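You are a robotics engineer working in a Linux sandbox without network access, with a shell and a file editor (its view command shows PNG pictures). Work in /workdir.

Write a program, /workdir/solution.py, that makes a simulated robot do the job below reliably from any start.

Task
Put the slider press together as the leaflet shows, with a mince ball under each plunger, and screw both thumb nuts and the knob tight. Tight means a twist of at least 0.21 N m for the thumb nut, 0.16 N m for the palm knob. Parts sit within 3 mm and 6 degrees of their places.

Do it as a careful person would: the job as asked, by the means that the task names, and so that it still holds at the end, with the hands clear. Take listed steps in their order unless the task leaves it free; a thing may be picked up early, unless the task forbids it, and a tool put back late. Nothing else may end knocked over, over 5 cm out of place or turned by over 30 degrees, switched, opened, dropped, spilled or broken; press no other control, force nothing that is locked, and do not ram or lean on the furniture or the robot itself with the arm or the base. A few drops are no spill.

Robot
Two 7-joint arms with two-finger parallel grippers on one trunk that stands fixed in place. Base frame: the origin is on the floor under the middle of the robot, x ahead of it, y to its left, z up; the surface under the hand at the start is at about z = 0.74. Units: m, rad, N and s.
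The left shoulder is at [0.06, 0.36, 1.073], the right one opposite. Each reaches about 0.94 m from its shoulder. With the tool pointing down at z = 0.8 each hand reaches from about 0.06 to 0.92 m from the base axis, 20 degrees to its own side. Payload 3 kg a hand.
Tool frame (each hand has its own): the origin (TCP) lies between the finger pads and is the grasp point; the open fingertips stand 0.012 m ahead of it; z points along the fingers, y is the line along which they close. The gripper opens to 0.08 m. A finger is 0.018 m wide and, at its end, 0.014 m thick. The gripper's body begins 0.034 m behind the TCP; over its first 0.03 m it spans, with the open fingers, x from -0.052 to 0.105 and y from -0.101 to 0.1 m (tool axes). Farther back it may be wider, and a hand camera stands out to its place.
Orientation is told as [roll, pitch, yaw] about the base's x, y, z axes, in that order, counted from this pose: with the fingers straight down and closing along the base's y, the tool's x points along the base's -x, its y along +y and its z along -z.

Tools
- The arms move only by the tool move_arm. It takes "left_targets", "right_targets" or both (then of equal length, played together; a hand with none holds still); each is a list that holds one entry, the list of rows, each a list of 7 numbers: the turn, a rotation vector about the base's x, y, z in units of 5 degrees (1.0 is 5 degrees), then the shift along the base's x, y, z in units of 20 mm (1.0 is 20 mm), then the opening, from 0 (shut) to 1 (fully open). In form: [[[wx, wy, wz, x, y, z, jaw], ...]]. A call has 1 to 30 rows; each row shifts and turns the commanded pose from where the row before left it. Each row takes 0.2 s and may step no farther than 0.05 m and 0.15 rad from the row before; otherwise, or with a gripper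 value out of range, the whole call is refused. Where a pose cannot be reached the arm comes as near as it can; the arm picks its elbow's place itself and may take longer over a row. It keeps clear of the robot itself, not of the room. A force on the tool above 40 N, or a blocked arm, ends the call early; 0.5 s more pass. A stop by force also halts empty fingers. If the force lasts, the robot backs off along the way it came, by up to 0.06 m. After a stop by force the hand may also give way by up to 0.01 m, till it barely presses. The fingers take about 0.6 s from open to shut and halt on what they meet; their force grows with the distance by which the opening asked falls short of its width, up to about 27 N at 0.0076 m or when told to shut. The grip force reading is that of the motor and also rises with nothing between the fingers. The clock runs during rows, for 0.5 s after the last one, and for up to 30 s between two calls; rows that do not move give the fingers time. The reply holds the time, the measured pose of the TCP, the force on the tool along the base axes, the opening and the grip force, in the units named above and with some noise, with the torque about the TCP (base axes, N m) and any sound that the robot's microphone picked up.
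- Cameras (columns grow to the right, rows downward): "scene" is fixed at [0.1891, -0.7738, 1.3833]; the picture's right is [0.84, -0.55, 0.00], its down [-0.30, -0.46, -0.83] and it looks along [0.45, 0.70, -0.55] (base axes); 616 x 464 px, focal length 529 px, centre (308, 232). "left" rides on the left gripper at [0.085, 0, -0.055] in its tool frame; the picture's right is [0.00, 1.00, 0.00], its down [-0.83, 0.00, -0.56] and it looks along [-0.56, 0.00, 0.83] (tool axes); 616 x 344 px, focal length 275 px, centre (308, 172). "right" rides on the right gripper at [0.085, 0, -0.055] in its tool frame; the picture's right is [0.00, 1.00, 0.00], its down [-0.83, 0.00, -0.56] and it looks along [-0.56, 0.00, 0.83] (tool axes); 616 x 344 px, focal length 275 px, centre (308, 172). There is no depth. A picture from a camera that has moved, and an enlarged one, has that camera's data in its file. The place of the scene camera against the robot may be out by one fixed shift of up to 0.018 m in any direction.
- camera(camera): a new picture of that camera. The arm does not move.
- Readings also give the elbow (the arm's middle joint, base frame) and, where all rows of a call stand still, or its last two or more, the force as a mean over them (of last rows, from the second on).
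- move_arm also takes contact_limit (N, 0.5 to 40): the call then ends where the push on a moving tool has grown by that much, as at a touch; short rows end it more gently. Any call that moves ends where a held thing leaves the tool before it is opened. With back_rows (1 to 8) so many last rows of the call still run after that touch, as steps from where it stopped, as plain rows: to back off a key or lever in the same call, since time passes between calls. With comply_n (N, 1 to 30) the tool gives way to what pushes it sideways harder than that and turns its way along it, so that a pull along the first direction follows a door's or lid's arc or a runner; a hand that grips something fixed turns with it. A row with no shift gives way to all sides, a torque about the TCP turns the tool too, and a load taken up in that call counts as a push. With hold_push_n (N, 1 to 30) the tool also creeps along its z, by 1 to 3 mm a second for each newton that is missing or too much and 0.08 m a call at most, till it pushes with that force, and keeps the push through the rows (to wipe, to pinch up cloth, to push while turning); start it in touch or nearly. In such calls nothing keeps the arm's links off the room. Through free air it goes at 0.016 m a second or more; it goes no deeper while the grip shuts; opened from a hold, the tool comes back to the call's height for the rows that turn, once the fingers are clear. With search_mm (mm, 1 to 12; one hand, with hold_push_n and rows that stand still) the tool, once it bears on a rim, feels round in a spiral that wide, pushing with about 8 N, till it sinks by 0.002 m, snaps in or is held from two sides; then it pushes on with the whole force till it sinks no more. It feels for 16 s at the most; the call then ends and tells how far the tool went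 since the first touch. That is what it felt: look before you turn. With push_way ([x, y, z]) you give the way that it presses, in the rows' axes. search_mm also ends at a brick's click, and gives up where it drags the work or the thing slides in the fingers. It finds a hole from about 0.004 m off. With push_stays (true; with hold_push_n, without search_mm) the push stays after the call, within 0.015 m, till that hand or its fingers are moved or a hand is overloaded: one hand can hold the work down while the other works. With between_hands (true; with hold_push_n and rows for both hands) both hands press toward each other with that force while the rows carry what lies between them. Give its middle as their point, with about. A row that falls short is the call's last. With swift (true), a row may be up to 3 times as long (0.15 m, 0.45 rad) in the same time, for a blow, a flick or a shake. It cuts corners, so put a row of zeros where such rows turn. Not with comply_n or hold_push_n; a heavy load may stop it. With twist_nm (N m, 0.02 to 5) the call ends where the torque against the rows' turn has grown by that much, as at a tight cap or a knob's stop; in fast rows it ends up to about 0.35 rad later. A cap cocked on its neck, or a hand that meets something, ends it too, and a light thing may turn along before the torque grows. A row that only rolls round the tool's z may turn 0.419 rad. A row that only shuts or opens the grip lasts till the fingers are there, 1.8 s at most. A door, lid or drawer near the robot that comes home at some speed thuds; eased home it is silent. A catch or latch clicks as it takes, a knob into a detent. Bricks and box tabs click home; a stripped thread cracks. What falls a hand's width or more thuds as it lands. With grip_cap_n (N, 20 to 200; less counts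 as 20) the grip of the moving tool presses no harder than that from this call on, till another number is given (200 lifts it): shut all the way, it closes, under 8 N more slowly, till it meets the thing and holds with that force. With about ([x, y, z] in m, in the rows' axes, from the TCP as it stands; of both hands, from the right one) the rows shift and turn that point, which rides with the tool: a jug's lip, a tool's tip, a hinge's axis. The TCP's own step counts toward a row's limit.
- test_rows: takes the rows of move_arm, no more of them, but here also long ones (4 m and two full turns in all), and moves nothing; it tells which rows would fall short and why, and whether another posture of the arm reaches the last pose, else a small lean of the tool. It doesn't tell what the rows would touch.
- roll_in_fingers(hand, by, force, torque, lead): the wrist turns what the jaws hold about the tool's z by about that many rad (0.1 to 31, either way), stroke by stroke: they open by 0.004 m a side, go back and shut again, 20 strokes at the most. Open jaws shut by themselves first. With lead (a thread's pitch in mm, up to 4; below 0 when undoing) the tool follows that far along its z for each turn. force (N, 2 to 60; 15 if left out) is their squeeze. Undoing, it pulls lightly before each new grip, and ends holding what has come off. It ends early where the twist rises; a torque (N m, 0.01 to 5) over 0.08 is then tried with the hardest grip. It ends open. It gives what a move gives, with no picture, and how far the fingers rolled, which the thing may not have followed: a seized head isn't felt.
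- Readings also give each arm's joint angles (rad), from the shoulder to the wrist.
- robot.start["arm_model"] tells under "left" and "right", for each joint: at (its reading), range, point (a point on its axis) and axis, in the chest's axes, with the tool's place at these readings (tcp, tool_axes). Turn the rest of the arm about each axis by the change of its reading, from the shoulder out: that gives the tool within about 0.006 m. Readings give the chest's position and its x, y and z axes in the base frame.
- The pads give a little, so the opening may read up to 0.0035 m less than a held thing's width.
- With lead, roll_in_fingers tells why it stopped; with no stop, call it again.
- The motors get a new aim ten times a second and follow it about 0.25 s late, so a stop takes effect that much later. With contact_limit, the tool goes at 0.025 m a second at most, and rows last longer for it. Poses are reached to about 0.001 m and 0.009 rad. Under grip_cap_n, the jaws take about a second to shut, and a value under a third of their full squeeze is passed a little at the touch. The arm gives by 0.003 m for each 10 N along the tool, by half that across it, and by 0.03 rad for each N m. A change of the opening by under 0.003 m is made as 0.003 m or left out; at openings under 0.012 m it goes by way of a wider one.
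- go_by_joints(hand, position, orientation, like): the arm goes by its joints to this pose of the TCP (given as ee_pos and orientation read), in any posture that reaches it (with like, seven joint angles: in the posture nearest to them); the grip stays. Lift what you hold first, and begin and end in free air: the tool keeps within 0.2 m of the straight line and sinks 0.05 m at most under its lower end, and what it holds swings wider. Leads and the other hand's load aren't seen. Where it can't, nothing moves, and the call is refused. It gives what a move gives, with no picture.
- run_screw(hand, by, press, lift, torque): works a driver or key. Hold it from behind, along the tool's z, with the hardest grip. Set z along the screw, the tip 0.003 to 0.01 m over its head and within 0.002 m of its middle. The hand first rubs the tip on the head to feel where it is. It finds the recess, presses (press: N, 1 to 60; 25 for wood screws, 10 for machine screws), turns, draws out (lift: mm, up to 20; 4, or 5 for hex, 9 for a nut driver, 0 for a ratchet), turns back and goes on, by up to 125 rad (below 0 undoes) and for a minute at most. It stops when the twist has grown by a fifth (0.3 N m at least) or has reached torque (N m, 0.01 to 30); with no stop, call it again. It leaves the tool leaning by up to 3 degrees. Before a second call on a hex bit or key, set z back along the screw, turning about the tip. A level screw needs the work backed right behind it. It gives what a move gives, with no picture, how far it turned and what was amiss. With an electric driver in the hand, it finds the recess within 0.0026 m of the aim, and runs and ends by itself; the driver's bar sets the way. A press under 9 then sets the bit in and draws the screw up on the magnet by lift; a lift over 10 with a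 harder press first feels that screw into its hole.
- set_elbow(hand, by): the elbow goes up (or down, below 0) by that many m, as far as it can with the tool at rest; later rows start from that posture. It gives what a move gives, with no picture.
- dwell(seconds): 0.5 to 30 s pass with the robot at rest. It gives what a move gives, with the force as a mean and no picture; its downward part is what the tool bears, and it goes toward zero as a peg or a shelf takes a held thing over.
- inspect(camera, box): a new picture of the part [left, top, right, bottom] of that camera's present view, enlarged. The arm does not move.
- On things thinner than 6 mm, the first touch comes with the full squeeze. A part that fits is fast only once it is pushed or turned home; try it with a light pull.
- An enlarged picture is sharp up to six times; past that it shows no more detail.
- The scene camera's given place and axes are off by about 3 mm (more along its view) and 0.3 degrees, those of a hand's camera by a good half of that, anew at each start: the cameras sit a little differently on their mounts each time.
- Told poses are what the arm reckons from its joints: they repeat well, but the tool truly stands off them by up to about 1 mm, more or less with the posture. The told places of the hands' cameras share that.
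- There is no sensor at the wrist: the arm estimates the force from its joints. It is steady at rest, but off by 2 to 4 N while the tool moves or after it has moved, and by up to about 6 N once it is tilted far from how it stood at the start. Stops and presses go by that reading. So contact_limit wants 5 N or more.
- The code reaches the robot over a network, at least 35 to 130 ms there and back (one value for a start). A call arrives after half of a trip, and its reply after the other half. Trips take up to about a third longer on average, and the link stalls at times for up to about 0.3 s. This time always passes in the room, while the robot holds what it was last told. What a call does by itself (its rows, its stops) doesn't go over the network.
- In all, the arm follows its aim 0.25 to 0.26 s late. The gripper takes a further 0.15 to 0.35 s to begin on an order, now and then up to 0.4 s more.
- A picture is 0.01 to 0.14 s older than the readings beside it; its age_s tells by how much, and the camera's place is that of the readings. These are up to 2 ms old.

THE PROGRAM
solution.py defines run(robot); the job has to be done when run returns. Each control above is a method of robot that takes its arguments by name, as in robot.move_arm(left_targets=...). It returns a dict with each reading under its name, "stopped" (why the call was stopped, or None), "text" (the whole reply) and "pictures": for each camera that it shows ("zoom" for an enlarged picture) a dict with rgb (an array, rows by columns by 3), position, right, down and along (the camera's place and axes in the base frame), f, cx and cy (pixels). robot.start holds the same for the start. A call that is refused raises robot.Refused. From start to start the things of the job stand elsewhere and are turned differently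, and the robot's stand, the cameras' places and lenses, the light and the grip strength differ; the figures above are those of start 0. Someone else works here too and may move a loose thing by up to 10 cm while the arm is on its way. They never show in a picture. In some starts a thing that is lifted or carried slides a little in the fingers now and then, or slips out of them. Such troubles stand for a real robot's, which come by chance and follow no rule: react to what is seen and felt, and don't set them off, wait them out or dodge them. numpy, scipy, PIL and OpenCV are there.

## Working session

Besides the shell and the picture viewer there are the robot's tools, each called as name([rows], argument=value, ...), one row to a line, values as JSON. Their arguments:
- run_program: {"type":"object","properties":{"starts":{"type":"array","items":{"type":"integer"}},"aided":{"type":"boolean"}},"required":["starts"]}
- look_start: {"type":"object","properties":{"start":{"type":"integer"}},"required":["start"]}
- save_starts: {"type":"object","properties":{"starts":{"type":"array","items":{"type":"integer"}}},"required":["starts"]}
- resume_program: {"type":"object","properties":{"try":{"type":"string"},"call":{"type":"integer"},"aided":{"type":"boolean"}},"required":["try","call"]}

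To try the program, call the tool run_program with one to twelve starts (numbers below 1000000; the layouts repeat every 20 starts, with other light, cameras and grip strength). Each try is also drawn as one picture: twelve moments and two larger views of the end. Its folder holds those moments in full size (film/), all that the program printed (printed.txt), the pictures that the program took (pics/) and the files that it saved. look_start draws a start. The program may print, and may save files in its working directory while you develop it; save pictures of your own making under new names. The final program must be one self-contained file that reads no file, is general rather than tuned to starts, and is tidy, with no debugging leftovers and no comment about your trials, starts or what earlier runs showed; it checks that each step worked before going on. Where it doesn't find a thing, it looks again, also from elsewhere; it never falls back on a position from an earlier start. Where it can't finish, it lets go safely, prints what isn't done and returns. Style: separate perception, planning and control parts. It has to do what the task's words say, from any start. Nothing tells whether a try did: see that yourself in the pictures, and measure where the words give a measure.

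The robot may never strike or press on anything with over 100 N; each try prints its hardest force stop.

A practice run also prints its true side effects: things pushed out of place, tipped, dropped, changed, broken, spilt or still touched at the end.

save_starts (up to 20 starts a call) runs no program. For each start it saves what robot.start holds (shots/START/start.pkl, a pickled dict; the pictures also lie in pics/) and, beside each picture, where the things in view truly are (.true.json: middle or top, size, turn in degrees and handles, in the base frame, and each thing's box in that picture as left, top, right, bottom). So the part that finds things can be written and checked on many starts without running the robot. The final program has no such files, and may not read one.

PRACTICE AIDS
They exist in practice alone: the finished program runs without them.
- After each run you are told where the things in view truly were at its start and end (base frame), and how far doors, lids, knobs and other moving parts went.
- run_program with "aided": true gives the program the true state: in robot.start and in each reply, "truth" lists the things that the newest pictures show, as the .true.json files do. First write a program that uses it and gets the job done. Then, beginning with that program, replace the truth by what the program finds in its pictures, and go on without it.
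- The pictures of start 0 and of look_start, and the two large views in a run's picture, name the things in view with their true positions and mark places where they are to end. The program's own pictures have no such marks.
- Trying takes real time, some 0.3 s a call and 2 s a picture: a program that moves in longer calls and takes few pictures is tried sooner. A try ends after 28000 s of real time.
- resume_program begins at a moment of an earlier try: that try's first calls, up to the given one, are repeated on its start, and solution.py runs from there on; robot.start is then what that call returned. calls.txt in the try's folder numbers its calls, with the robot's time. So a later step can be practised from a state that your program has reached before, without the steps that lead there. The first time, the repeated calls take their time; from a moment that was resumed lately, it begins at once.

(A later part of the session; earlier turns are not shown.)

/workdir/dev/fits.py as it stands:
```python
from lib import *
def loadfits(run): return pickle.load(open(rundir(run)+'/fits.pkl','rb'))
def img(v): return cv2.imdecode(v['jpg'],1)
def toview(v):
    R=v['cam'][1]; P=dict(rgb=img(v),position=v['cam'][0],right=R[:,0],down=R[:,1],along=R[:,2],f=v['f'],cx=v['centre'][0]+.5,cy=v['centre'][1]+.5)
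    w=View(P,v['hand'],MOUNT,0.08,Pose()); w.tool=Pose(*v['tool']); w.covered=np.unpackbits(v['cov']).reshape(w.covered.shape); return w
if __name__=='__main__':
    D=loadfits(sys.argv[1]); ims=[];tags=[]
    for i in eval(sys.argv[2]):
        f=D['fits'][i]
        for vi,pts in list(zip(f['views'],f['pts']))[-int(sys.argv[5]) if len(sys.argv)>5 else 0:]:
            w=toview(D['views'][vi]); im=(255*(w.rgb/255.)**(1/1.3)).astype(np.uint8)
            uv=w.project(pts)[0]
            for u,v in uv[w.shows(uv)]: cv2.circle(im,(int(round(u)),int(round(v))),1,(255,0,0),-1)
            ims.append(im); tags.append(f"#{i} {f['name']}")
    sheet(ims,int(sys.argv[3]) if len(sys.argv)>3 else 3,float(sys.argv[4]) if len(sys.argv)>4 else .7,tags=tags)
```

```bash
cd /workdir; wc -l src/*.py dev/*.py dev/*.sh; cat dev/build.sh; cat dev/trace.py; cat dev/resume.py; cat dev/pl2.py; cat dev/lib.py
```

```text
   106 src/10_head.py
   222 src/20_shapes.py
   126 src/30_parts.py
   239 src/40_edges.py
   128 src/50_survey.py
   157 src/55_finding.py
   130 src/58_measuring.py
     8 src/59_strays.py
   283 src/60_planning.py
   308 src/62_choosing.py
   222 src/70_control.py
    63 src/75_looking.py
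   303 src/80_handling.py
    89 src/90_job.py
   238 dev/80_old.py
  2384 dev/_sol.py
    29 dev/col.py
    22 dev/dims1.py
    20 dev/e1.py
    18 dev/e10.py
    22 dev/e11.py
    32 dev/e2.py
    14 dev/e3.py
    21 dev/e4.py
    16 dev/e5.py
    18 dev/e6.py
    15 dev/e7.py
    16 dev/e8.py
    21 dev/e9.py
     5 dev/ed.py
    16 dev/fits.py
    19 dev/h1.py
     6 dev/ik1.py
    30 dev/ik2.py
    22 dev/lib.py
    11 dev/map.py
     7 dev/mkr.py
   231 dev/p1.py
   277 dev/p2.py
   288 dev/p3.py
    50 dev/p4.py
    35 dev/pl1.py
    32 dev/pl2.py
     2 dev/r.py
    16 dev/rc.py
    19 dev/resume.py
    39 dev/sheet.py
    19 dev/sv1.py
    18 dev/sv2.py
    17 dev/t.py
     4 dev/t1.py
    86 dev/trace.py
     6 dev/w1.py
    58 dev/xlib.py
     2 dev/build.sh
     3 dev/ev.sh
     3 dev/tr.sh
  6591 total
#!/bin/bash
cd /workdir; cat src/*.py dev/trace.py "$@" > solution.py; python3 -c "import ast;ast.parse(open('solution.py').read())" && wc -l solution.py


# ---- dev tracing (not part of the final program) ----
import pickle, traceback, re, time
np.set_printoptions(precision=1, suppress=True, linewidth=200)
_T = dict(n=0, clock=0, views=[], fits=[], truth={}, surveys=[])
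_log = open('trace.txt', 'w')
def T(*a): print('[%d %.0f]' % (_T['n'], _T['clock']), *a, file=_log, flush=True)
def _mm(v): return np.asarray(v) / MM
def _sh(t): return t.kind.name.split()[-1]
_call = Link.call
def _spy_call(self, name, **k):
    r = _call(self, name, **k); _T['n'] += 1; _T['clock'] = r.get('clock', _T['clock'])
    _T['text'] = ' | '.join(l for l in r['text'].split('\n') if not re.match(r'(left|right)_|chest|clock|stopped', l))[:300]
    if r.get('truth'): _T['truth'] = r['truth']
    if 'left_elbow' in r: _T['ey'] = max(_T.get('ey', 0), r['left_elbow'][1])
    h = k.get('hand') or ('left' if 'left_targets' in k else 'right')
    heard = [l for l in r['text'].split('\n') if l.startswith('heard')]
    why = re.sub(r'; the commanded pose.*', '', r.get('stopped') or '').replace('the force on the tool changed by as much as was asked', 'TOUCH')
    if name == 'move_arm' and (why or heard or 'contact_limit' in k or (len(k[h + '_targets'][0]) == 1 and not any(k[h + '_targets'][0][0][:6]))) or name in ('roll_in_fingers', 'dwell', 'set_elbow'):
        T('   ', name[:4], h[0], _mm(r[h + '_ee_pos']) - [0, 0, 740], 'F', np.array(r[h + '_ft_force']), 'Tz%.2f' % r[h + '_ft_torque'][2], 'gap%.1f gf%.0f' % (r[h + '_finger_gap'] / MM, r[h + '_grasp_force']), why, *heard,
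          *[l for l in r['text'].split('\n') if l.startswith(('fingers', 'strokes'))])
    if name == 'test_rows' and 'every row is in reach' not in r['text']: T('    TEST', r['text'][:400].replace('\n', ' | '))
    return r
Link.call = _spy_call
_fb = fit_body
def fit_body(views, body, pose, *a, **k):
    f = _fb(views, body, pose, *a, **k); f.dbg = (views, body, pose); return f
def _note(tag, f, name, pose=None):
    if not _T.get('on') or not f.dbg[0]: return
    views, body, start = f.dbg; pose = pose or f.pose; Rt = views[-1].tool.R
    T('    fit#%d' % len(_T['fits']), tag, name, 'sup%.2f n%d' % (f.support, f.count), 'd', _mm((pose.p - start.p) @ Rt), 'rot', rotvec_of(shortest_turn(start.axis, pose.axis) if 'spring' in name else pose.R @ start.R.T) @ Rt / DEG)
    _T['fits'].append(dict(name=tag + ' ' + name, call=_T['n'], start=(start.p, start.R), end=(pose.p, pose.R), views=[_keep(v) for v in views],
                           pts=[(lambda p: p[v.unhidden(p)])(pose.apply(body.visible_edges(pose.local(v.eye))[0])).astype(np.float32) for v in views]))
def replace(o, _r=replace, **k):
    n = _r(o, **k)
    if hasattr(o, 'dbg'): n.dbg = o.dbg
    return n
_fp, _fh, _fl = fit_part, fit_held, fit_landmark
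def fit_part(v, t, *a, **k): f = _fp(v, t, *a, **k); _note('part', f, _sh(t)); return f
def fit_held(v, kind, *a, **k): f = _fh(v, kind, *a, **k); _note('held', f, kind.name.split()[-1], v.tool @ f.pose); return f
def fit_landmark(*a, **k): f = _fl(*a, **k); _note('mark', f, ''); return f
def _pack(v): return dict(jpg=cv2.imencode('.jpg', v.rgb, [cv2.IMWRITE_JPEG_QUALITY, 95])[1], cam=(v.camera.p, v.camera.R), f=v.f, centre=v.centre, tool=(v.tool.p, v.tool.R), hand=v.hand, cov=np.packbits(v.covered), call=_T['n'])
def _keep(v):
    for i, (r, _) in enumerate(_T['views']):
        if r is v.rgb: return i
    _T['views'].append((v.rgb, _pack(v)))
    return len(_T['views']) - 1
def _wrap(cls, name, before=None, after=None):
    old = getattr(cls, name) if cls else globals()[name]
    def new(*a, **k):
        if before: before(*a, **k)
        r = old(*a, **k)
        if after: after(r, *a, **k)
        return r
    setattr(cls, name, new) if cls else globals().update({name: new})
def _sv(s, arms, room, done, *a, **k):
    _T['on'] = True
    miss = {q.name.split()[-1]: n - sum(t.kind is q for t in s.loose + s.fitted()) for q, n in PARTS.items()}
    T('SURVEY base', _mm(s.base.p), '%.1f' % (s.base.yaw / DEG), 'missing', {a: b for a, b in miss.items() if b}, [(_sh(t), _mm(t.middle), round(t.pose.tilt / DEG)) for t in s.loose if t.pose.tilt > .1])
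    _T['surveys'].append(dict(views=[_pack(v) for v in _T['sweep']], truth=_T['sweep_truth'], done=[(p.kind.name, p.x) for p in done], loose=[(t.kind.name, t.pose.p, t.pose.R) for t in s.loose], base=(s.base.p, s.base.R)))
_wrap(None, 'survey', lambda *a, **k: _T.update(on=False, sweep_truth=[]), _sv)
_wrap(None, 'sweep', None, lambda r, *a, **k: _T.update(sweep=r))
_wrap(Arm, 'glance', None, lambda r, *a: _T.get('on') or _T['sweep_truth'].extend(_T['truth']))
def _true(name, p):
    c = [t for t in _T['truth'] if t['name'].split()[-1] == name.split()[-1]]
    if not c: return ''
    t = min(c, key=lambda t: np.linalg.norm(t['centre'] - p)); return 'true-%s tilt%s' % (_mm(t['centre'] - p), t['tilt'])
_wrap(Handler, 'take', lambda h, w: T('TAKE', _sh(w.thing), w.reach.hand, _mm(w.pose.p), 'yaw%.0f lean%.0f' % (tool_yaw(w.grasp) / DEG, lean_of(w.grasp) / DEG)))
_wrap(Handler, 'insert', lambda h, arm, p: T('INSERT', _sh(p), p.x))
_wrap(Handler, 'put_down', lambda h, arm, p: T('PUTDOWN', _sh(arm.load), p and _mm(p.p)))
_wrap(Handler, 'seated', None, lambda r, h, arm, p, t: T('    SEATED' if r else '    ASTRAY', _sh(p), _mm(h.scene.base.local(t.middle) - [p.x, 0, p.foot + p.kind.height / 2]), 'tilt%.1f' % (t.pose.tilt / DEG), _true(p.kind.name, Thing(p.kind, p.pose(h.scene.base)).middle)))
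_wrap(Arm, 'arrived', None, lambda r, a, end, stopped: r or stopped or T('    SHORT', a.hand, _mm(a.reckoned.p - end.p), 'q', np.array(a.reading('joint angles')), _T['text']))
_wrap(Load, 'follow', None, lambda r, l, f: r and T('    SLID', _mm(l.grip.p), 'tilt%.1f' % (180 - l.grip.tilt / DEG)))
_wrap(Arm, 'line_up', lambda *a, **k: _T.update(n0=_T['n']), lambda r, a, pose, **k: T('    lineup', _T['n'] - _T['n0'], _mm(a.tool.p - pose.p), rotvec_of(a.tool.R @ pose.R.T) / DEG, 'yaw%.0f' % (tool_yaw(pose) / DEG)))
_wrap(Arm, 'feel_down', lambda a, *x, **k: _T.update(p0=a.tool.p), lambda r, a, *x, **k: T('    feel short%.1f drift' % (r / MM), _mm(a.tool.p - _T['p0'])))
_wrap(Arm, 'twist_down', None, lambda r, a, *x, **k: T('    twist short%.1f' % (r / MM)))
_init = Mishap.__init__
def _mis(self, *a): T('MISHAP', *a); _init(self, *a)
Mishap.__init__ = _mis
_run = run
def run(robot):
    try: _run(robot)
    except Exception: T(traceback.format_exc()); print('CRASH', traceback.format_exc()[-300:])
    finally:
        T('END elbow', _T.get('ey')); pickle.dump(dict(views=[v for _, v in _T['views']], fits=_T['fits'], surveys=_T['surveys']), open('fits.pkl', 'wb'))

# ---- dev: resume harness; DONE = number of places filled, BASE0 = (x, y, yaw deg) ----
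_job_init = Job.__init__
def _resume_init(self, robot):
    st = robot.dwell(seconds=0.5); pics = {h: robot.camera(camera=h)['pictures'][h] for h in HANDS}
    class R:
        start = {**st, 'pictures': pics, 'arm_model': pickle.load(open('/workdir/shots/0/start.pkl', 'rb'))['arm_model'] if False else ARM_MODEL}
        Refused = robot.Refused
        def __getattr__(s, n): return getattr(robot, n)
    _job_init(self, R())
    self.done += [p for s in self.steps for p in s][:DONE]
    for arm in self.arms:
        arm.correction, arm.calibrated = arm.mount.inverse() @ Pose(*CAMS[arm.hand]), True
        arm.want_opening(arm.gap); arm.move(arm.tool.at_height(max(arm.tool.p[2], 0.98)))
    global survey
    _s0 = survey
    def survey(arms, room, done, variant, known_base=None): return _s0(arms, room, done, variant, known_base or upright(*BASE0[:2], TABLE_Z, BASE0[2] * DEG))
Job.__init__ = _resume_init
ARM_MODEL = {'left': {'at': [0.11292, -0.18675, 0.09058, 2.4288, 0.02164, 0.89919, 0.18937], 'range': [[-2.86234, 2.86234], [-1.72788, 1.72788], [-2.86234, 2.86234], [0.10472, 3.03687], [-2.86234, 2.86234], [-0.57596, 3.12414], [-3.64774, 2.07694]], 'point': [[0.06, 0.36, 0.0], [0.06, 0.36, 0.0], [0.0017, 0.3666, 0.3105], [0.0811, 0.3501, 0.3258], [0.4264, 0.2824, 0.1513], [0.4264, 0.2824, 0.1513], [0.5128, 0.2659, 0.0443]], 'axis': [[0.0, 0.0, -1.0], [0.1127, 0.9936, 0.0], [0.1845, -0.0209, -0.9826], [0.2005, 0.9795, 0.0168], [-0.7688, 0.1467, 0.6225], [0.1873, 0.9823, -0.0002], [0.0004, 0.0001, 1.0]], 'slides': [False, False, False, False, False, False, False], 'tcp': [0.5128, 0.2659, -0.0557], 'tool_axes': [[-1.0, -0.001, 0.0004], [-0.001, 1.0, -0.0001], [-0.0004, -0.0001, -1.0]]}, 'right': {'at': [0.19652, 0.0857, 0.09285, 2.01324, -0.00908, 1.04336, 0.29374], 'range':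 [[-2.86234, 2.86234], [-1.72788, 1.72788], [-2.86234, 2.86234], [0.10472, 3.03687], [-2.86234, 2.86234], [-0.57596, 3.12414], [-3.64774, 2.07694]], 'point': [[0.06, -0.36, 0.0], [0.06, -0.36, 0.0], [0.0865, -0.3547, 0.3148], [0.1653, -0.3312, 0.3078], [0.5228, -0.2239, 0.1857], [0.5228, -0.2239, 0.1857], [0.607, -0.1984, 0.0787]], 'axis': [[0.0, 0.0, 1.0], [-0.1953, 0.9807, 0.0], [0.0839, 0.0167, 0.9963], [-0.2851, 0.9585, 0.0079], [0.827, 0.2501, -0.5036], [-0.2895, 0.9572, 0.0], [-0.0003, -0.0001, -1.0]], 'slides': [False, False, False, False, False, False, False], 'tcp': [0.607, -0.1984, -0.0213], 'tool_axes': [[-1.0, 0.0001, 0.0003], [0.0001, 1.0, -0.0001], [-0.0003, -0.0001, -1.0]]}}
# offline planning test on a run's survey:  pl2.py RUN:START[:k] ...
from fits import *
import time
K={k.name:k for k in list(PARTS)+[PLATE,STAND]}
def scene_of(tag):
    r,s,*k=tag.split(':'); S=loadfits(f'{r}:{s}')['surveys'][int(k[0]) if k else 0]
    F=Finder([toview(v) for v in S['views']]); steps=leaflet_steps()
    done=[p for st in steps for p in st if (p.kind.name,p.x) in S['done']]
    return Scene(F.room,Pose(*S['base']),F.props,[Thing(K[n],Pose(p,R)) for n,p,R in S['loose']],done),steps
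def play(sc,steps):
    R=[Reach(h) for h in HANDS]; t0=time.time(); out=[]; tmax=0
    for step in steps:
        for n in range(10):
            places=[p for p in step if p not in sc.done]
            if not places: break
            t1=time.time()
            P=Planner(sc,R); tag='RESCUE'; mv=P.next_rescue([places]+steps[steps.index(step)+1:]); f=None
            if not mv:
                f=P.next_fitting(places); tag='DETOUR'
                if not f: mv=P.next_detour(places)
            tmax=max(tmax,time.time()-t1)
            if f:
                w,p=f; tool,room=P.stance(w.reach,p.kind,w.grip,p.pose(sc.base,p.release_height(w.grip)),w.thing)
                pm=[x.merit for x in P.ways_to_take(w.thing) if x.grasp is w.grasp][0]; lean=lean_of(w.grasp)/DEG
                out.append(f"{p.kind.name.split()[-1][:3]}{w.reach.hand[0].upper()}"+(f"({pm/MM:.0f},{room/MM:.1f})" if pm<.006 or room<(.0015 if p.kind in (BALL,SPRING) else .003) else '')+(f"^{lean:.0f}" if lean>5 else '')); sc.loose.remove(w.thing); sc.done.append(p)
            elif mv:
                w,pose=mv; out.append(f"[{tag} {w.thing.kind.name} {w.reach.hand[0]} {w.thing.pose.p[:2].round(2)}->{pose.p[:2].round(2)} tilt{pose.tilt/DEG:.0f}]"); w.thing.pose=pose
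            else: out.append(f'STUCK {places[0].kind.name} {[t.pose.p.round(2) for t in sc.loose if t.kind is places[0].kind]}'); sc.done+=places; sc.loose=[t for t in sc.loose if t.kind is not places[0].kind]; break
    return ' '.join(out)+' t%.0f/%.1f'%(time.time()-t0,tmax)
if __name__=='__main__':
    for tag in sys.argv[1:]:
        sc,steps=scene_of(tag); print(tag,sc.base.p,play(sc,steps),flush=True)
import glob,sys,os
sys.path.insert(0,'/workdir/dev')
from sheet import *
import sheet as _s
_src=''.join(open(f).read() for f in sorted(glob.glob('/workdir/src/*.py')))
open('/workdir/dev/_sol.py','w').write(_src)
from _sol import *
np.set_printoptions(precision=4,suppress=True,linewidth=160)
MOUNT=Pose(CAMERA_PLACE,np.array([[0,1,0],[-0.8271,0,-0.5621],[-0.5621,0,0.8271]]).T)
def mkview(l,corr=None):
    h=l['hand']
    return View(l['pic'],h,MOUNT,l['gap'][h],corr or Pose())
def overlay(view,items,scale=1,gain=1.3,crop=None,mask=True):
    im=(255*(view.rgb/255.)**(1/gain)).astype(np.uint8)
    if mask: im[view.covered>0,2]=np.minimum(255,im[view.covered>0,2].astype(int)+50)
    im=cv2.resize(im,None,fx=scale,fy=scale,interpolation=cv2.INTER_CUBIC)
    for body,pose in items:
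        p,_=body.visible_edges(pose.local(view.eye)); uv=view.project(pose.apply(p))[0]
        for u,v in uv:
            u,v=int((u+.5)*scale),int((v+.5)*scale)
            if 0<=u<im.shape[1] and 0<=v<im.shape[0]: im[v,u]=(255,0,0)
    return im
```

```bash
cd /workdir; cat src/90_job.py src/80_handling.py
```

```text
# ======================================================================================
# The job
# ======================================================================================

class Job:
    MOST_MOVES, MOST_MISHAPS_IN_A_ROW = 120, 9

    def __init__(self, robot):
        link = Link(robot)
        self.arms = [Arm(link, hand) for hand in HANDS]
        self.steps, self.done = leaflet_steps(), []
        self.handler, self.surveys = None, 0

    def steps_left(self):
        return [left for step in self.steps if (left := [place for place in step if place not in self.done])]

    def free_hands(self):
        """Puts down what a hand still holds, and takes both hands up out of the way."""
        for arm in self.arms:
            if arm.load and arm.holds_load():
                self.handler.lift(arm)
                self.handler.put_down(arm)
            arm.load = None
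            if arm.reading("grasp_force") > 1.5:
                arm.set_fingers(opening_to_leave(arm.gap))
            if self.handler:
                self.handler.send_to_rest(arm)

    def take_stock(self):
        """Looks the table over, and looks closely at each part that has turned up somewhere new."""
        self.free_hands()
        for arm in self.arms:
            arm.want_opening(FULL_OPENING)
        self.surveys += 1
        scene, guesses = survey(self.arms, self.handler and self.handler.scene, self.done, self.surveys - 1)
        self.handler = Handler(self.arms, scene)
        places = self.steps_left()[0]
        for guess in guesses + [Thing(place.kind, place.pose(scene.base)) for place in places]:
            if guess in scene.loose or scene.missing(guess.kind):
                self.handler.study(guess)
        for thing, place in product(scene.loose, places):
            if place.kind not in THREADS and place.holds(scene.base, thing):
                scene.loose.remove(thing)
                self.done.append(place)

    def advance(self):
        """Fits the next part, or moves one so that the work can go on."""
        handler, steps = self.handler, self.steps_left()
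        planner, kind = handler.planner(), steps[0][0].kind
        if not any(thing.kind is kind for thing in handler.scene.loose):
            raise Mishap(f"no {kind.name} was found")
        if fitting := planner.begun_fitting(steps[0]):
            handler.fit(*fitting)
        elif move := planner.next_clearing() or planner.next_rescue(steps):
            handler.park(*move)
        elif fitting := planner.next_fitting(steps[0]):
            handler.fit(*fitting)
        elif move := planner.next_detour(steps[0]):
            handler.park(*move)
        else:
            raise Mishap(f"no hand can bring a {kind.name} to its place")

    def work(self):
        mishaps, in_doubt = 0, True
        for _ in range(self.MOST_MOVES):
            if not self.steps_left() or mishaps >= self.MOST_MISHAPS_IN_A_ROW:
                return
            filled = len(self.done)
            try:
                (self.take_stock if in_doubt else self.advance)()
                in_doubt = False
            except Mishap as mishap:
                print(f"Looking again: {mishap}.")
                mishaps, in_doubt = mishaps + 1, True
            if len(self.done) > filled:
                mishaps = 0


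def run(robot):
    job = Job(robot)
    job.work()
    try:
        job.free_hands()
    except Mishap as mishap:
        print(f"The hands are not at rest: {mishap}.")
    missing = [f"{len(step)} x {step[0].kind.name}" for step in job.steps_left()]
    print("Not fitted: " + ", ".join(missing) if missing else "The press is put together.")


# ======================================================================================
# Control: taking a part, putting it down and fitting it
# ======================================================================================

BALL_GRIP_FORCE = 5.0


class Handler:
    """Handles parts with one hand at a time, and keeps the scene up to date with that."""

    def __init__(self, arms, scene):
        self.arms, self.scene = arms, scene

    def planner(self):
        return Planner(self.scene, [arm.reach for arm in self.arms])

    def send_to_rest(self, arm):
        if distance(arm.tool, arm.reach.rest) > 0.02:
            corners = route(arm.reach, Obstacles(self.scene), arm.tool, arm.reach.rest, arm.gap, arm.load)
            arm.swing_elbow_for(corners, where=corners[0])
            arm.move(*corners)

    def travel(self, arm, goal, then=(), opening=None):
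        """Sends the other hand to rest, and this one over everything to the goal."""
        for other in self.arms:
            if other is not arm:
                self.send_to_rest(other)
        gap = max(arm.gap, opening or 0)
        arm.travel(route(arm.reach, Obstacles(self.scene), arm.tool, goal, gap, arm.load), then, opening)

    def look_from(self, arm, spots, *clouds, then=(), opening=None, margin=0.012):
        """Close pictures of the clouds from the tool's poses, lifted as far as they need be."""
        obstacles, gap = Obstacles(self.scene), opening or arm.gap

        def is_clear(tool):
            room = arm.load and obstacles.load_clearance(arm.load.carried(tool))
            return min(obstacles.hand_clearance(arm.reach, tool, gap), 1 if room is None else room) > 0.008

        spots = [spot for spot in spots if arm.reach.slack(spot) > 0] or spots[:1]
        rise = next((rise for rise in np.arange(0, 0.16, 0.01)
                     if len(spots) == 1 or all(is_clear(spot.raised(rise)) for spot in spots)), 0.16)
        self.travel(arm, spots[0].raised(rise), then, opening)
        views = []
        for spot in spots:
            if views:
                arm.move(spot.raised(rise), step=0.025)
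            views += [arm.close_up(points, margin) for points in clouds]
        return [view.behind(arm.load.carried(view.tool)) if arm.load else view for view in views]

    def study(self, guess):
        """Looks from three sides at a part whose pose is in doubt; the scene gets what is really there."""
        scene = self.scene
        scene.loose = scene.without(guess).loose + [guess]
        arm, (spots, _) = max(((arm, viewpoints(scene, arm.reach, arm.mount, guess)) for arm in self.arms),
                              key=lambda option: option[1][1])
        if spots and distance(arm.tool, spots[-1]) < distance(arm.tool, spots[0]):
            spots.reverse()
        views, size = [], np.ptp(guess.kind.body.cloud, axis=0).max() / 2 + 0.02
        try:
            for spot in spots:
                self.travel(arm, spot, opening=FULL_OPENING)
                views.append(arm.close_up(guess.middle + size * np.vstack([np.eye(3), -np.eye(3)])))
        finally:
            scene.loose = scene.without(guess).loose
        if thing := identify(views, scene, guess):
            scene.loose.append(thing)
        return thing

    def refit(self, thing, views, grasp, reach, spins=1):
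        """Measures a thing anew; returns the grasp moved along with it."""
        around = self.scene.neighbours(thing)
        lift = (0.2 if thing.kind is BALL else 1.2) * MM
        fit = fit_part([view.among(around) for view in views], thing, reach, lift, spins)
        if fit.support < (0.25 if thing.kind is BALL else 0.4):
            self.scene.loose = self.scene.without(thing).loose
            raise Mishap(f"the {thing.kind.name} is not where it was")
        motion, thing.pose = motion_between(thing.kind, thing.pose, fit.pose), fit.pose
        return motion @ grasp

    def arm_for(self, way):
        return self.arms[HANDS.index(way.reach.hand)]

    def take(self, way):
        """Closes the fingers on the thing."""
        arm, thing, kind = self.arm_for(way), way.thing, way.thing.kind
        thing.pose = way.pose
        top = max(thing.cloud()[:, 2].max(), way.grasp.p[2])
        hover = way.grasp.at_height(top + 0.05)
        spots = either_side(hover, 0.03) if kind is SPRING else [hover]
        views = self.look_from(arm, spots, thing.cloud(), then=[way.grasp], opening=way.opening, margin=0.015)
        grasp = self.refit(thing, views, way.grasp, 8 * MM, spins=12)
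        arm.move(grasp.at_height(arm.tool.p[2]), grasp.at_height(top + 0.02), step=0.02)
        if arm.feel_down(grasp.p[2]) > 3 * MM:
            arm.reach.failed.append(grasp)
            raise Mishap(f"the hand met something beside the {kind.name}")
        grasp = self.refit(thing, views + [arm.close_up(thing.cloud())], grasp, 4 * MM)
        if distance(arm.tool, grasp, 0.02) > 1.3 * MM:
            arm.line_up(grasp, drop=0, tries=1)
        self.scene.loose = self.scene.without(thing).loose
        self.grip(arm, thing, way.width)

    def grip(self, arm, thing, width):
        kind = thing.kind
        if kind is BALL:
            arm.pinch(width - 1 * MM, BALL_GRIP_FORCE)
        else:
            arm.set_fingers(0.0)
        if not -4.5 * MM < arm.gap - width < 3 * MM or arm.reading("grasp_force") < 3:
            raise Mishap(f"the fingers did not close on the {kind.name}")
        view = arm.close_up(thing.cloud())
        grip = view.tool.inverse() @ thing.pose
        grip = grip.shifted([0, -grip.apply(kind.height / 2 * UP)[1], 0]) if kind is BALL else fit_held(
            view, kind, grip, may_have_slid=False).pose
        arm.load = Load(kind, grip, arm.gap, fit_held(view, kind, grip, may_have_slid=False))

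    def lift(self, arm, by=0.02):
        """Lifts the part; one that is stuck fast is given up, lest the press come along."""
        if not arm.run([arm.tool.raised(by)], 0.005, contact_limit=12):
            kind, arm.load = arm.load.kind, None
            raise Mishap(f"the {kind.name} did not come up with the hand")

    def watch_load(self, arm):
        """Checks that the part is still in the fingers, and follows it where it has slid."""
        load = arm.load
        for _ in range(3):
            if not arm.holds_load():
                raise Mishap(f"the {load.kind.name} slipped out of the fingers")
            if not load.follow(arm.close_up(load.carried(arm.tool).cloud(), margin=0.01)):
                return

    def let_go(self, arm):
        """Opens the fingers and lifts them off the part; returns the part as it was left."""
        load, arm.load = arm.load, None
        thing = load.carried(arm.tool)
        arm.set_fingers(opening_to_leave(load.gap))
        arm.move(arm.tool.at_height(max(thing.cloud()[:, 2].max(), arm.tool.p[2]) + 0.035), step=0.015)
        return thing

    def put_down(self, arm, wanted=None):
        """Leaves the part on the table, on the wanted spot if it can."""
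        load = arm.load
        plan = self.planner().putting_down(arm.reach, load, arm.tool, wanted)
        if not plan:
            raise Mishap(f"there is no room to put the {load.kind.name} down")
        spot, stance = plan
        pose = stance @ load.grip
        self.travel(arm, stance.raised(0.025), then=[stance])
        self.watch_load(arm)
        arm.move(load.tool_for(pose.raised(0.015)), step=0.01)
        if arm.feel_down(load.tool_for(pose).p[2] - (0 if load.kind is BALL else 1 * MM), step=0.003) > 6 * MM:
            arm.reach.failed.append(stance)
            raise Mishap(f"something is in the way of the {load.kind.name}")
        thing = self.let_go(arm)
        if pose.tilt < 1 * DEG and lean_of(stance) < 20 * DEG:
            self.scene.loose.append(thing)
            self.refit(thing, [arm.close_up(thing.cloud(), margin=0.015)], stance, 8 * MM, spins=12)
        elif not self.study(spot.holding(load.kind)):
            raise Mishap(f"the {load.kind.name} did not stay where it was put")

    def park(self, way, spot):
        self.take(way)
        self.lift(self.arm_for(way))
        self.put_down(self.arm_for(way), spot)

    def locate(self, arm, place, tool, then=()):
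        """Measures from close by what the part has to be lined up with; returns the pictures."""
        scene, wide = self.scene, place.mouth < 0.1
        body, extent = landmark(place, scene.base)
        spots = [tool.raised(0.04), tool] if wide else either_side(tool, 0.035)
        own = {BALL: RING, PLUNGER: RING, KNOB: BAR}.get(place.kind)
        around = [thing for thing in scene.fitted()
                  if thing.kind is not own or np.linalg.norm((thing.pose.p - place.pose(scene.base).p)[:2]) > 0.02]
        views = self.look_from(arm, spots, extent, then=then, margin=0.008)
        fit = fit_landmark([view.among(around) for view in views], body, scene.base)
        if fit.support < 0.35:
            raise Mishap(f"the place for the {place.kind.name} is not where it was")
        scene.base = fit.pose
        return views

    def locate_posts(self, arm):
        """Measures the base by the tops of both posts."""
        scene = self.scene
        across = scene.base.yaw + np.pi / 2
        middle = Pose(scene.base.apply((BASE.height + 0.075) * UP), tool_axes(wrap(across, np.pi)))
        tops = [scene.base.apply(box_corners(np.array([[x - 0.02, -0.02, 0.125], [x + 0.02, 0.02, BASE.height]])))
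                for x in (-POST_X, POST_X)]
        views = self.look_from(arm, either_side(middle, 0.05), *tops, margin=0.004)
        fit = fit_landmark([view.among(scene.fitted()) for view in views], POSTS, scene.base)
        if fit.support < 0.35:
            raise Mishap("the posts are not where they were")
        scene.base = fit.pose

    def centre_bar(self, arm, place):
        """Shifts the end of the bar, which lies loosely, till the post stands in the middle of its hole."""
        scene, opening = self.scene, opening_to_take(BAR.width)
        for _ in range(3):
            tools = [scene.base @ Pose([place.x, 0, BAR_FOOT + BAR.hold], tool_axes(yaw)) for yaw in (0, np.pi)]
            tools = [tool for tool in tools if arm.reach.slack(tool) > 0 and not arm.reach.has_failed_near(tool)]
            if not tools:
                return
            tool = scene.base.inverse() @ min(tools, key=lambda tool: abs(arm.reach.twist(tool)))
            arm.want_opening(opening)
            views = self.locate(arm, place, (scene.base @ tool).raised(0.06), then=[scene.base @ tool])
            along, across = hole_offset(views, scene.base, place)
            if max(abs(along), abs(across)) < 1.2 * MM:
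                return
            tool = scene.base @ tool
            arm.move(tool.at_height(arm.tool.p[2]), step=0.02)
            arm.line_up(tool.shifted(along * scene.base.R[:, 0]).raised(0.004))
            if arm.feel_down(tool.p[2]) > 3 * MM:
                raise Mishap("the hand met something beside the press bar")
            arm.set_fingers(0.0)
            if abs(along) > 1 * MM:
                arm.line_up(tool, drop=0, tries=2)
            arm.set_fingers(opening)

    def insert(self, arm, place):
        """Brings the part to its place and lowers it till it is home."""
        scene, load, kind = self.scene, arm.load, place.kind
        stance, _ = self.planner().stance(arm.reach, load, place.pose(scene.base, place.release_height(load.grip)))
        if stance is None:
            raise Mishap(f"there is no room to fit the {kind.name}")
        spin = (scene.base.inverse() @ stance @ load.grip).yaw

        def tool_at(height, nudge=(0, 0)):
            return load.tool_for(place.pose(scene.base, height, spin).shifted([*nudge, 0]))

        for attempt, nudge in enumerate(np.array([(0, 0), (0, 0), (1, 0), (-1, 0), (0, 1), (0, -1)]) * 1.2 * MM):
            if kind is BAR:
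                self.travel(arm, tool_at(place.mouth + 0.017), then=[stance])
            elif attempt < 2:
                self.locate(arm, place, tool_at(place.mouth + 0.022), then=[stance])
            self.watch_load(arm)
            arm.line_up(tool_at(place.mouth + 0.003, nudge))
            if kind is BAR and arm.feel_down(tool_at(place.stop + 0.018).p[2]) < 2.5 * MM:
                arm.line_up(tool_at(place.stop + 0.002), arm_length=POST_X)
            short = self.lower(arm, place)
            if short < 2.5 * MM:
                return
            self.lift(arm, tool_at(place.mouth + 0.017).p[2] - arm.tool.p[2])
            if kind is BUSH and attempt and 11 * MM < short < 15 * MM:
                break
        raise Mishap(f"the {kind.name} does not go into its place")

    def lower(self, arm, place):
        """Lowers the part into its place; returns how far it stays short of it."""
        load = arm.load
        end = load.tool_for(place.pose(self.scene.base, place.release_height(load.grip),
                                       (self.scene.base.inverse() @ arm.tool @ load.grip).yaw)).p[2]
        short = arm.feel_down(end) if arm.tool.p[2] > end else 0
        if place.kind in TWISTED_IN and short > 2.5 * MM and arm.holds_load() and lean_of(arm.tool) < 8 * DEG:
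            short = arm.twist_down(end, load.carried(arm.tool).middle)
        return short

    def screw_tight(self, arm, place):
        """Turns the nut or knob that stands on its thread till it is tight, and lets go of it."""
        kind, load, arm.load = place.kind, arm.load, None
        pitch, twist = THREADS[kind]
        foot = load.carried(arm.tool).pose.p[2]
        centred = Pose(place.pose(self.scene.base).p, tool_axes(tool_yaw(arm.tool))).at_height(foot + kind.hold)
        if distance(arm.tool, centred, 0.02) > 1.2 * MM:
            arm.set_fingers(opening_to_leave(kind.width))
            arm.line_up(centred, drop=0)
        why = None
        for _ in range(4):
            why = why or arm.roll(31, twist, pitch)
        if "torque asked for" not in str(why):
            raise Mishap(f"the {kind.name} did not come tight")
        arm.move(arm.tool.at_height(foot + kind.height + 0.035), step=0.015)

    def seated(self, arm, place, spin):
        """Whether a picture shows the part in its place."""
        scene, kind = self.scene, place.kind
        thing = Thing(kind, place.pose(scene.base, spin=spin))
        view = arm.close_up(thing.cloud(), margin=0.008).among(scene.neighbours(thing))
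        if kind is BALL:
            return shows_mince(view, thing.pose.apply(kind.height * UP))
        fit = fit_part([view], thing, 5 * MM, spins=12, tilt=3 * DEG)
        return fit.support > 0.35 and place.holds(scene.base, Thing(kind, fit.pose))

    def fit(self, way, place):
        arm, kind = self.arm_for(way), place.kind
        begun = kind in THREADS and place.has_on_its_axis(self.scene.base, way.thing)
        if kind is BAR:
            self.locate_posts(arm)
        elif kind is BUSH:
            self.centre_bar(arm, place)
        self.take(way)
        if not begun:
            self.lift(arm)
            self.insert(arm, place)
        elif self.lower(arm, place) > 2.5 * MM:
            raise Mishap(f"the {kind.name} does not go onto its thread")
        spin = (self.scene.base.inverse() @ arm.tool @ arm.load.grip).yaw
        if kind in THREADS:
            self.screw_tight(arm, place)
        else:
            self.let_go(arm)
        if not self.seated(arm, place, spin):
            raise Mishap(f"the {kind.name} does not sit in its place")
        self.scene.done.append(place)
```

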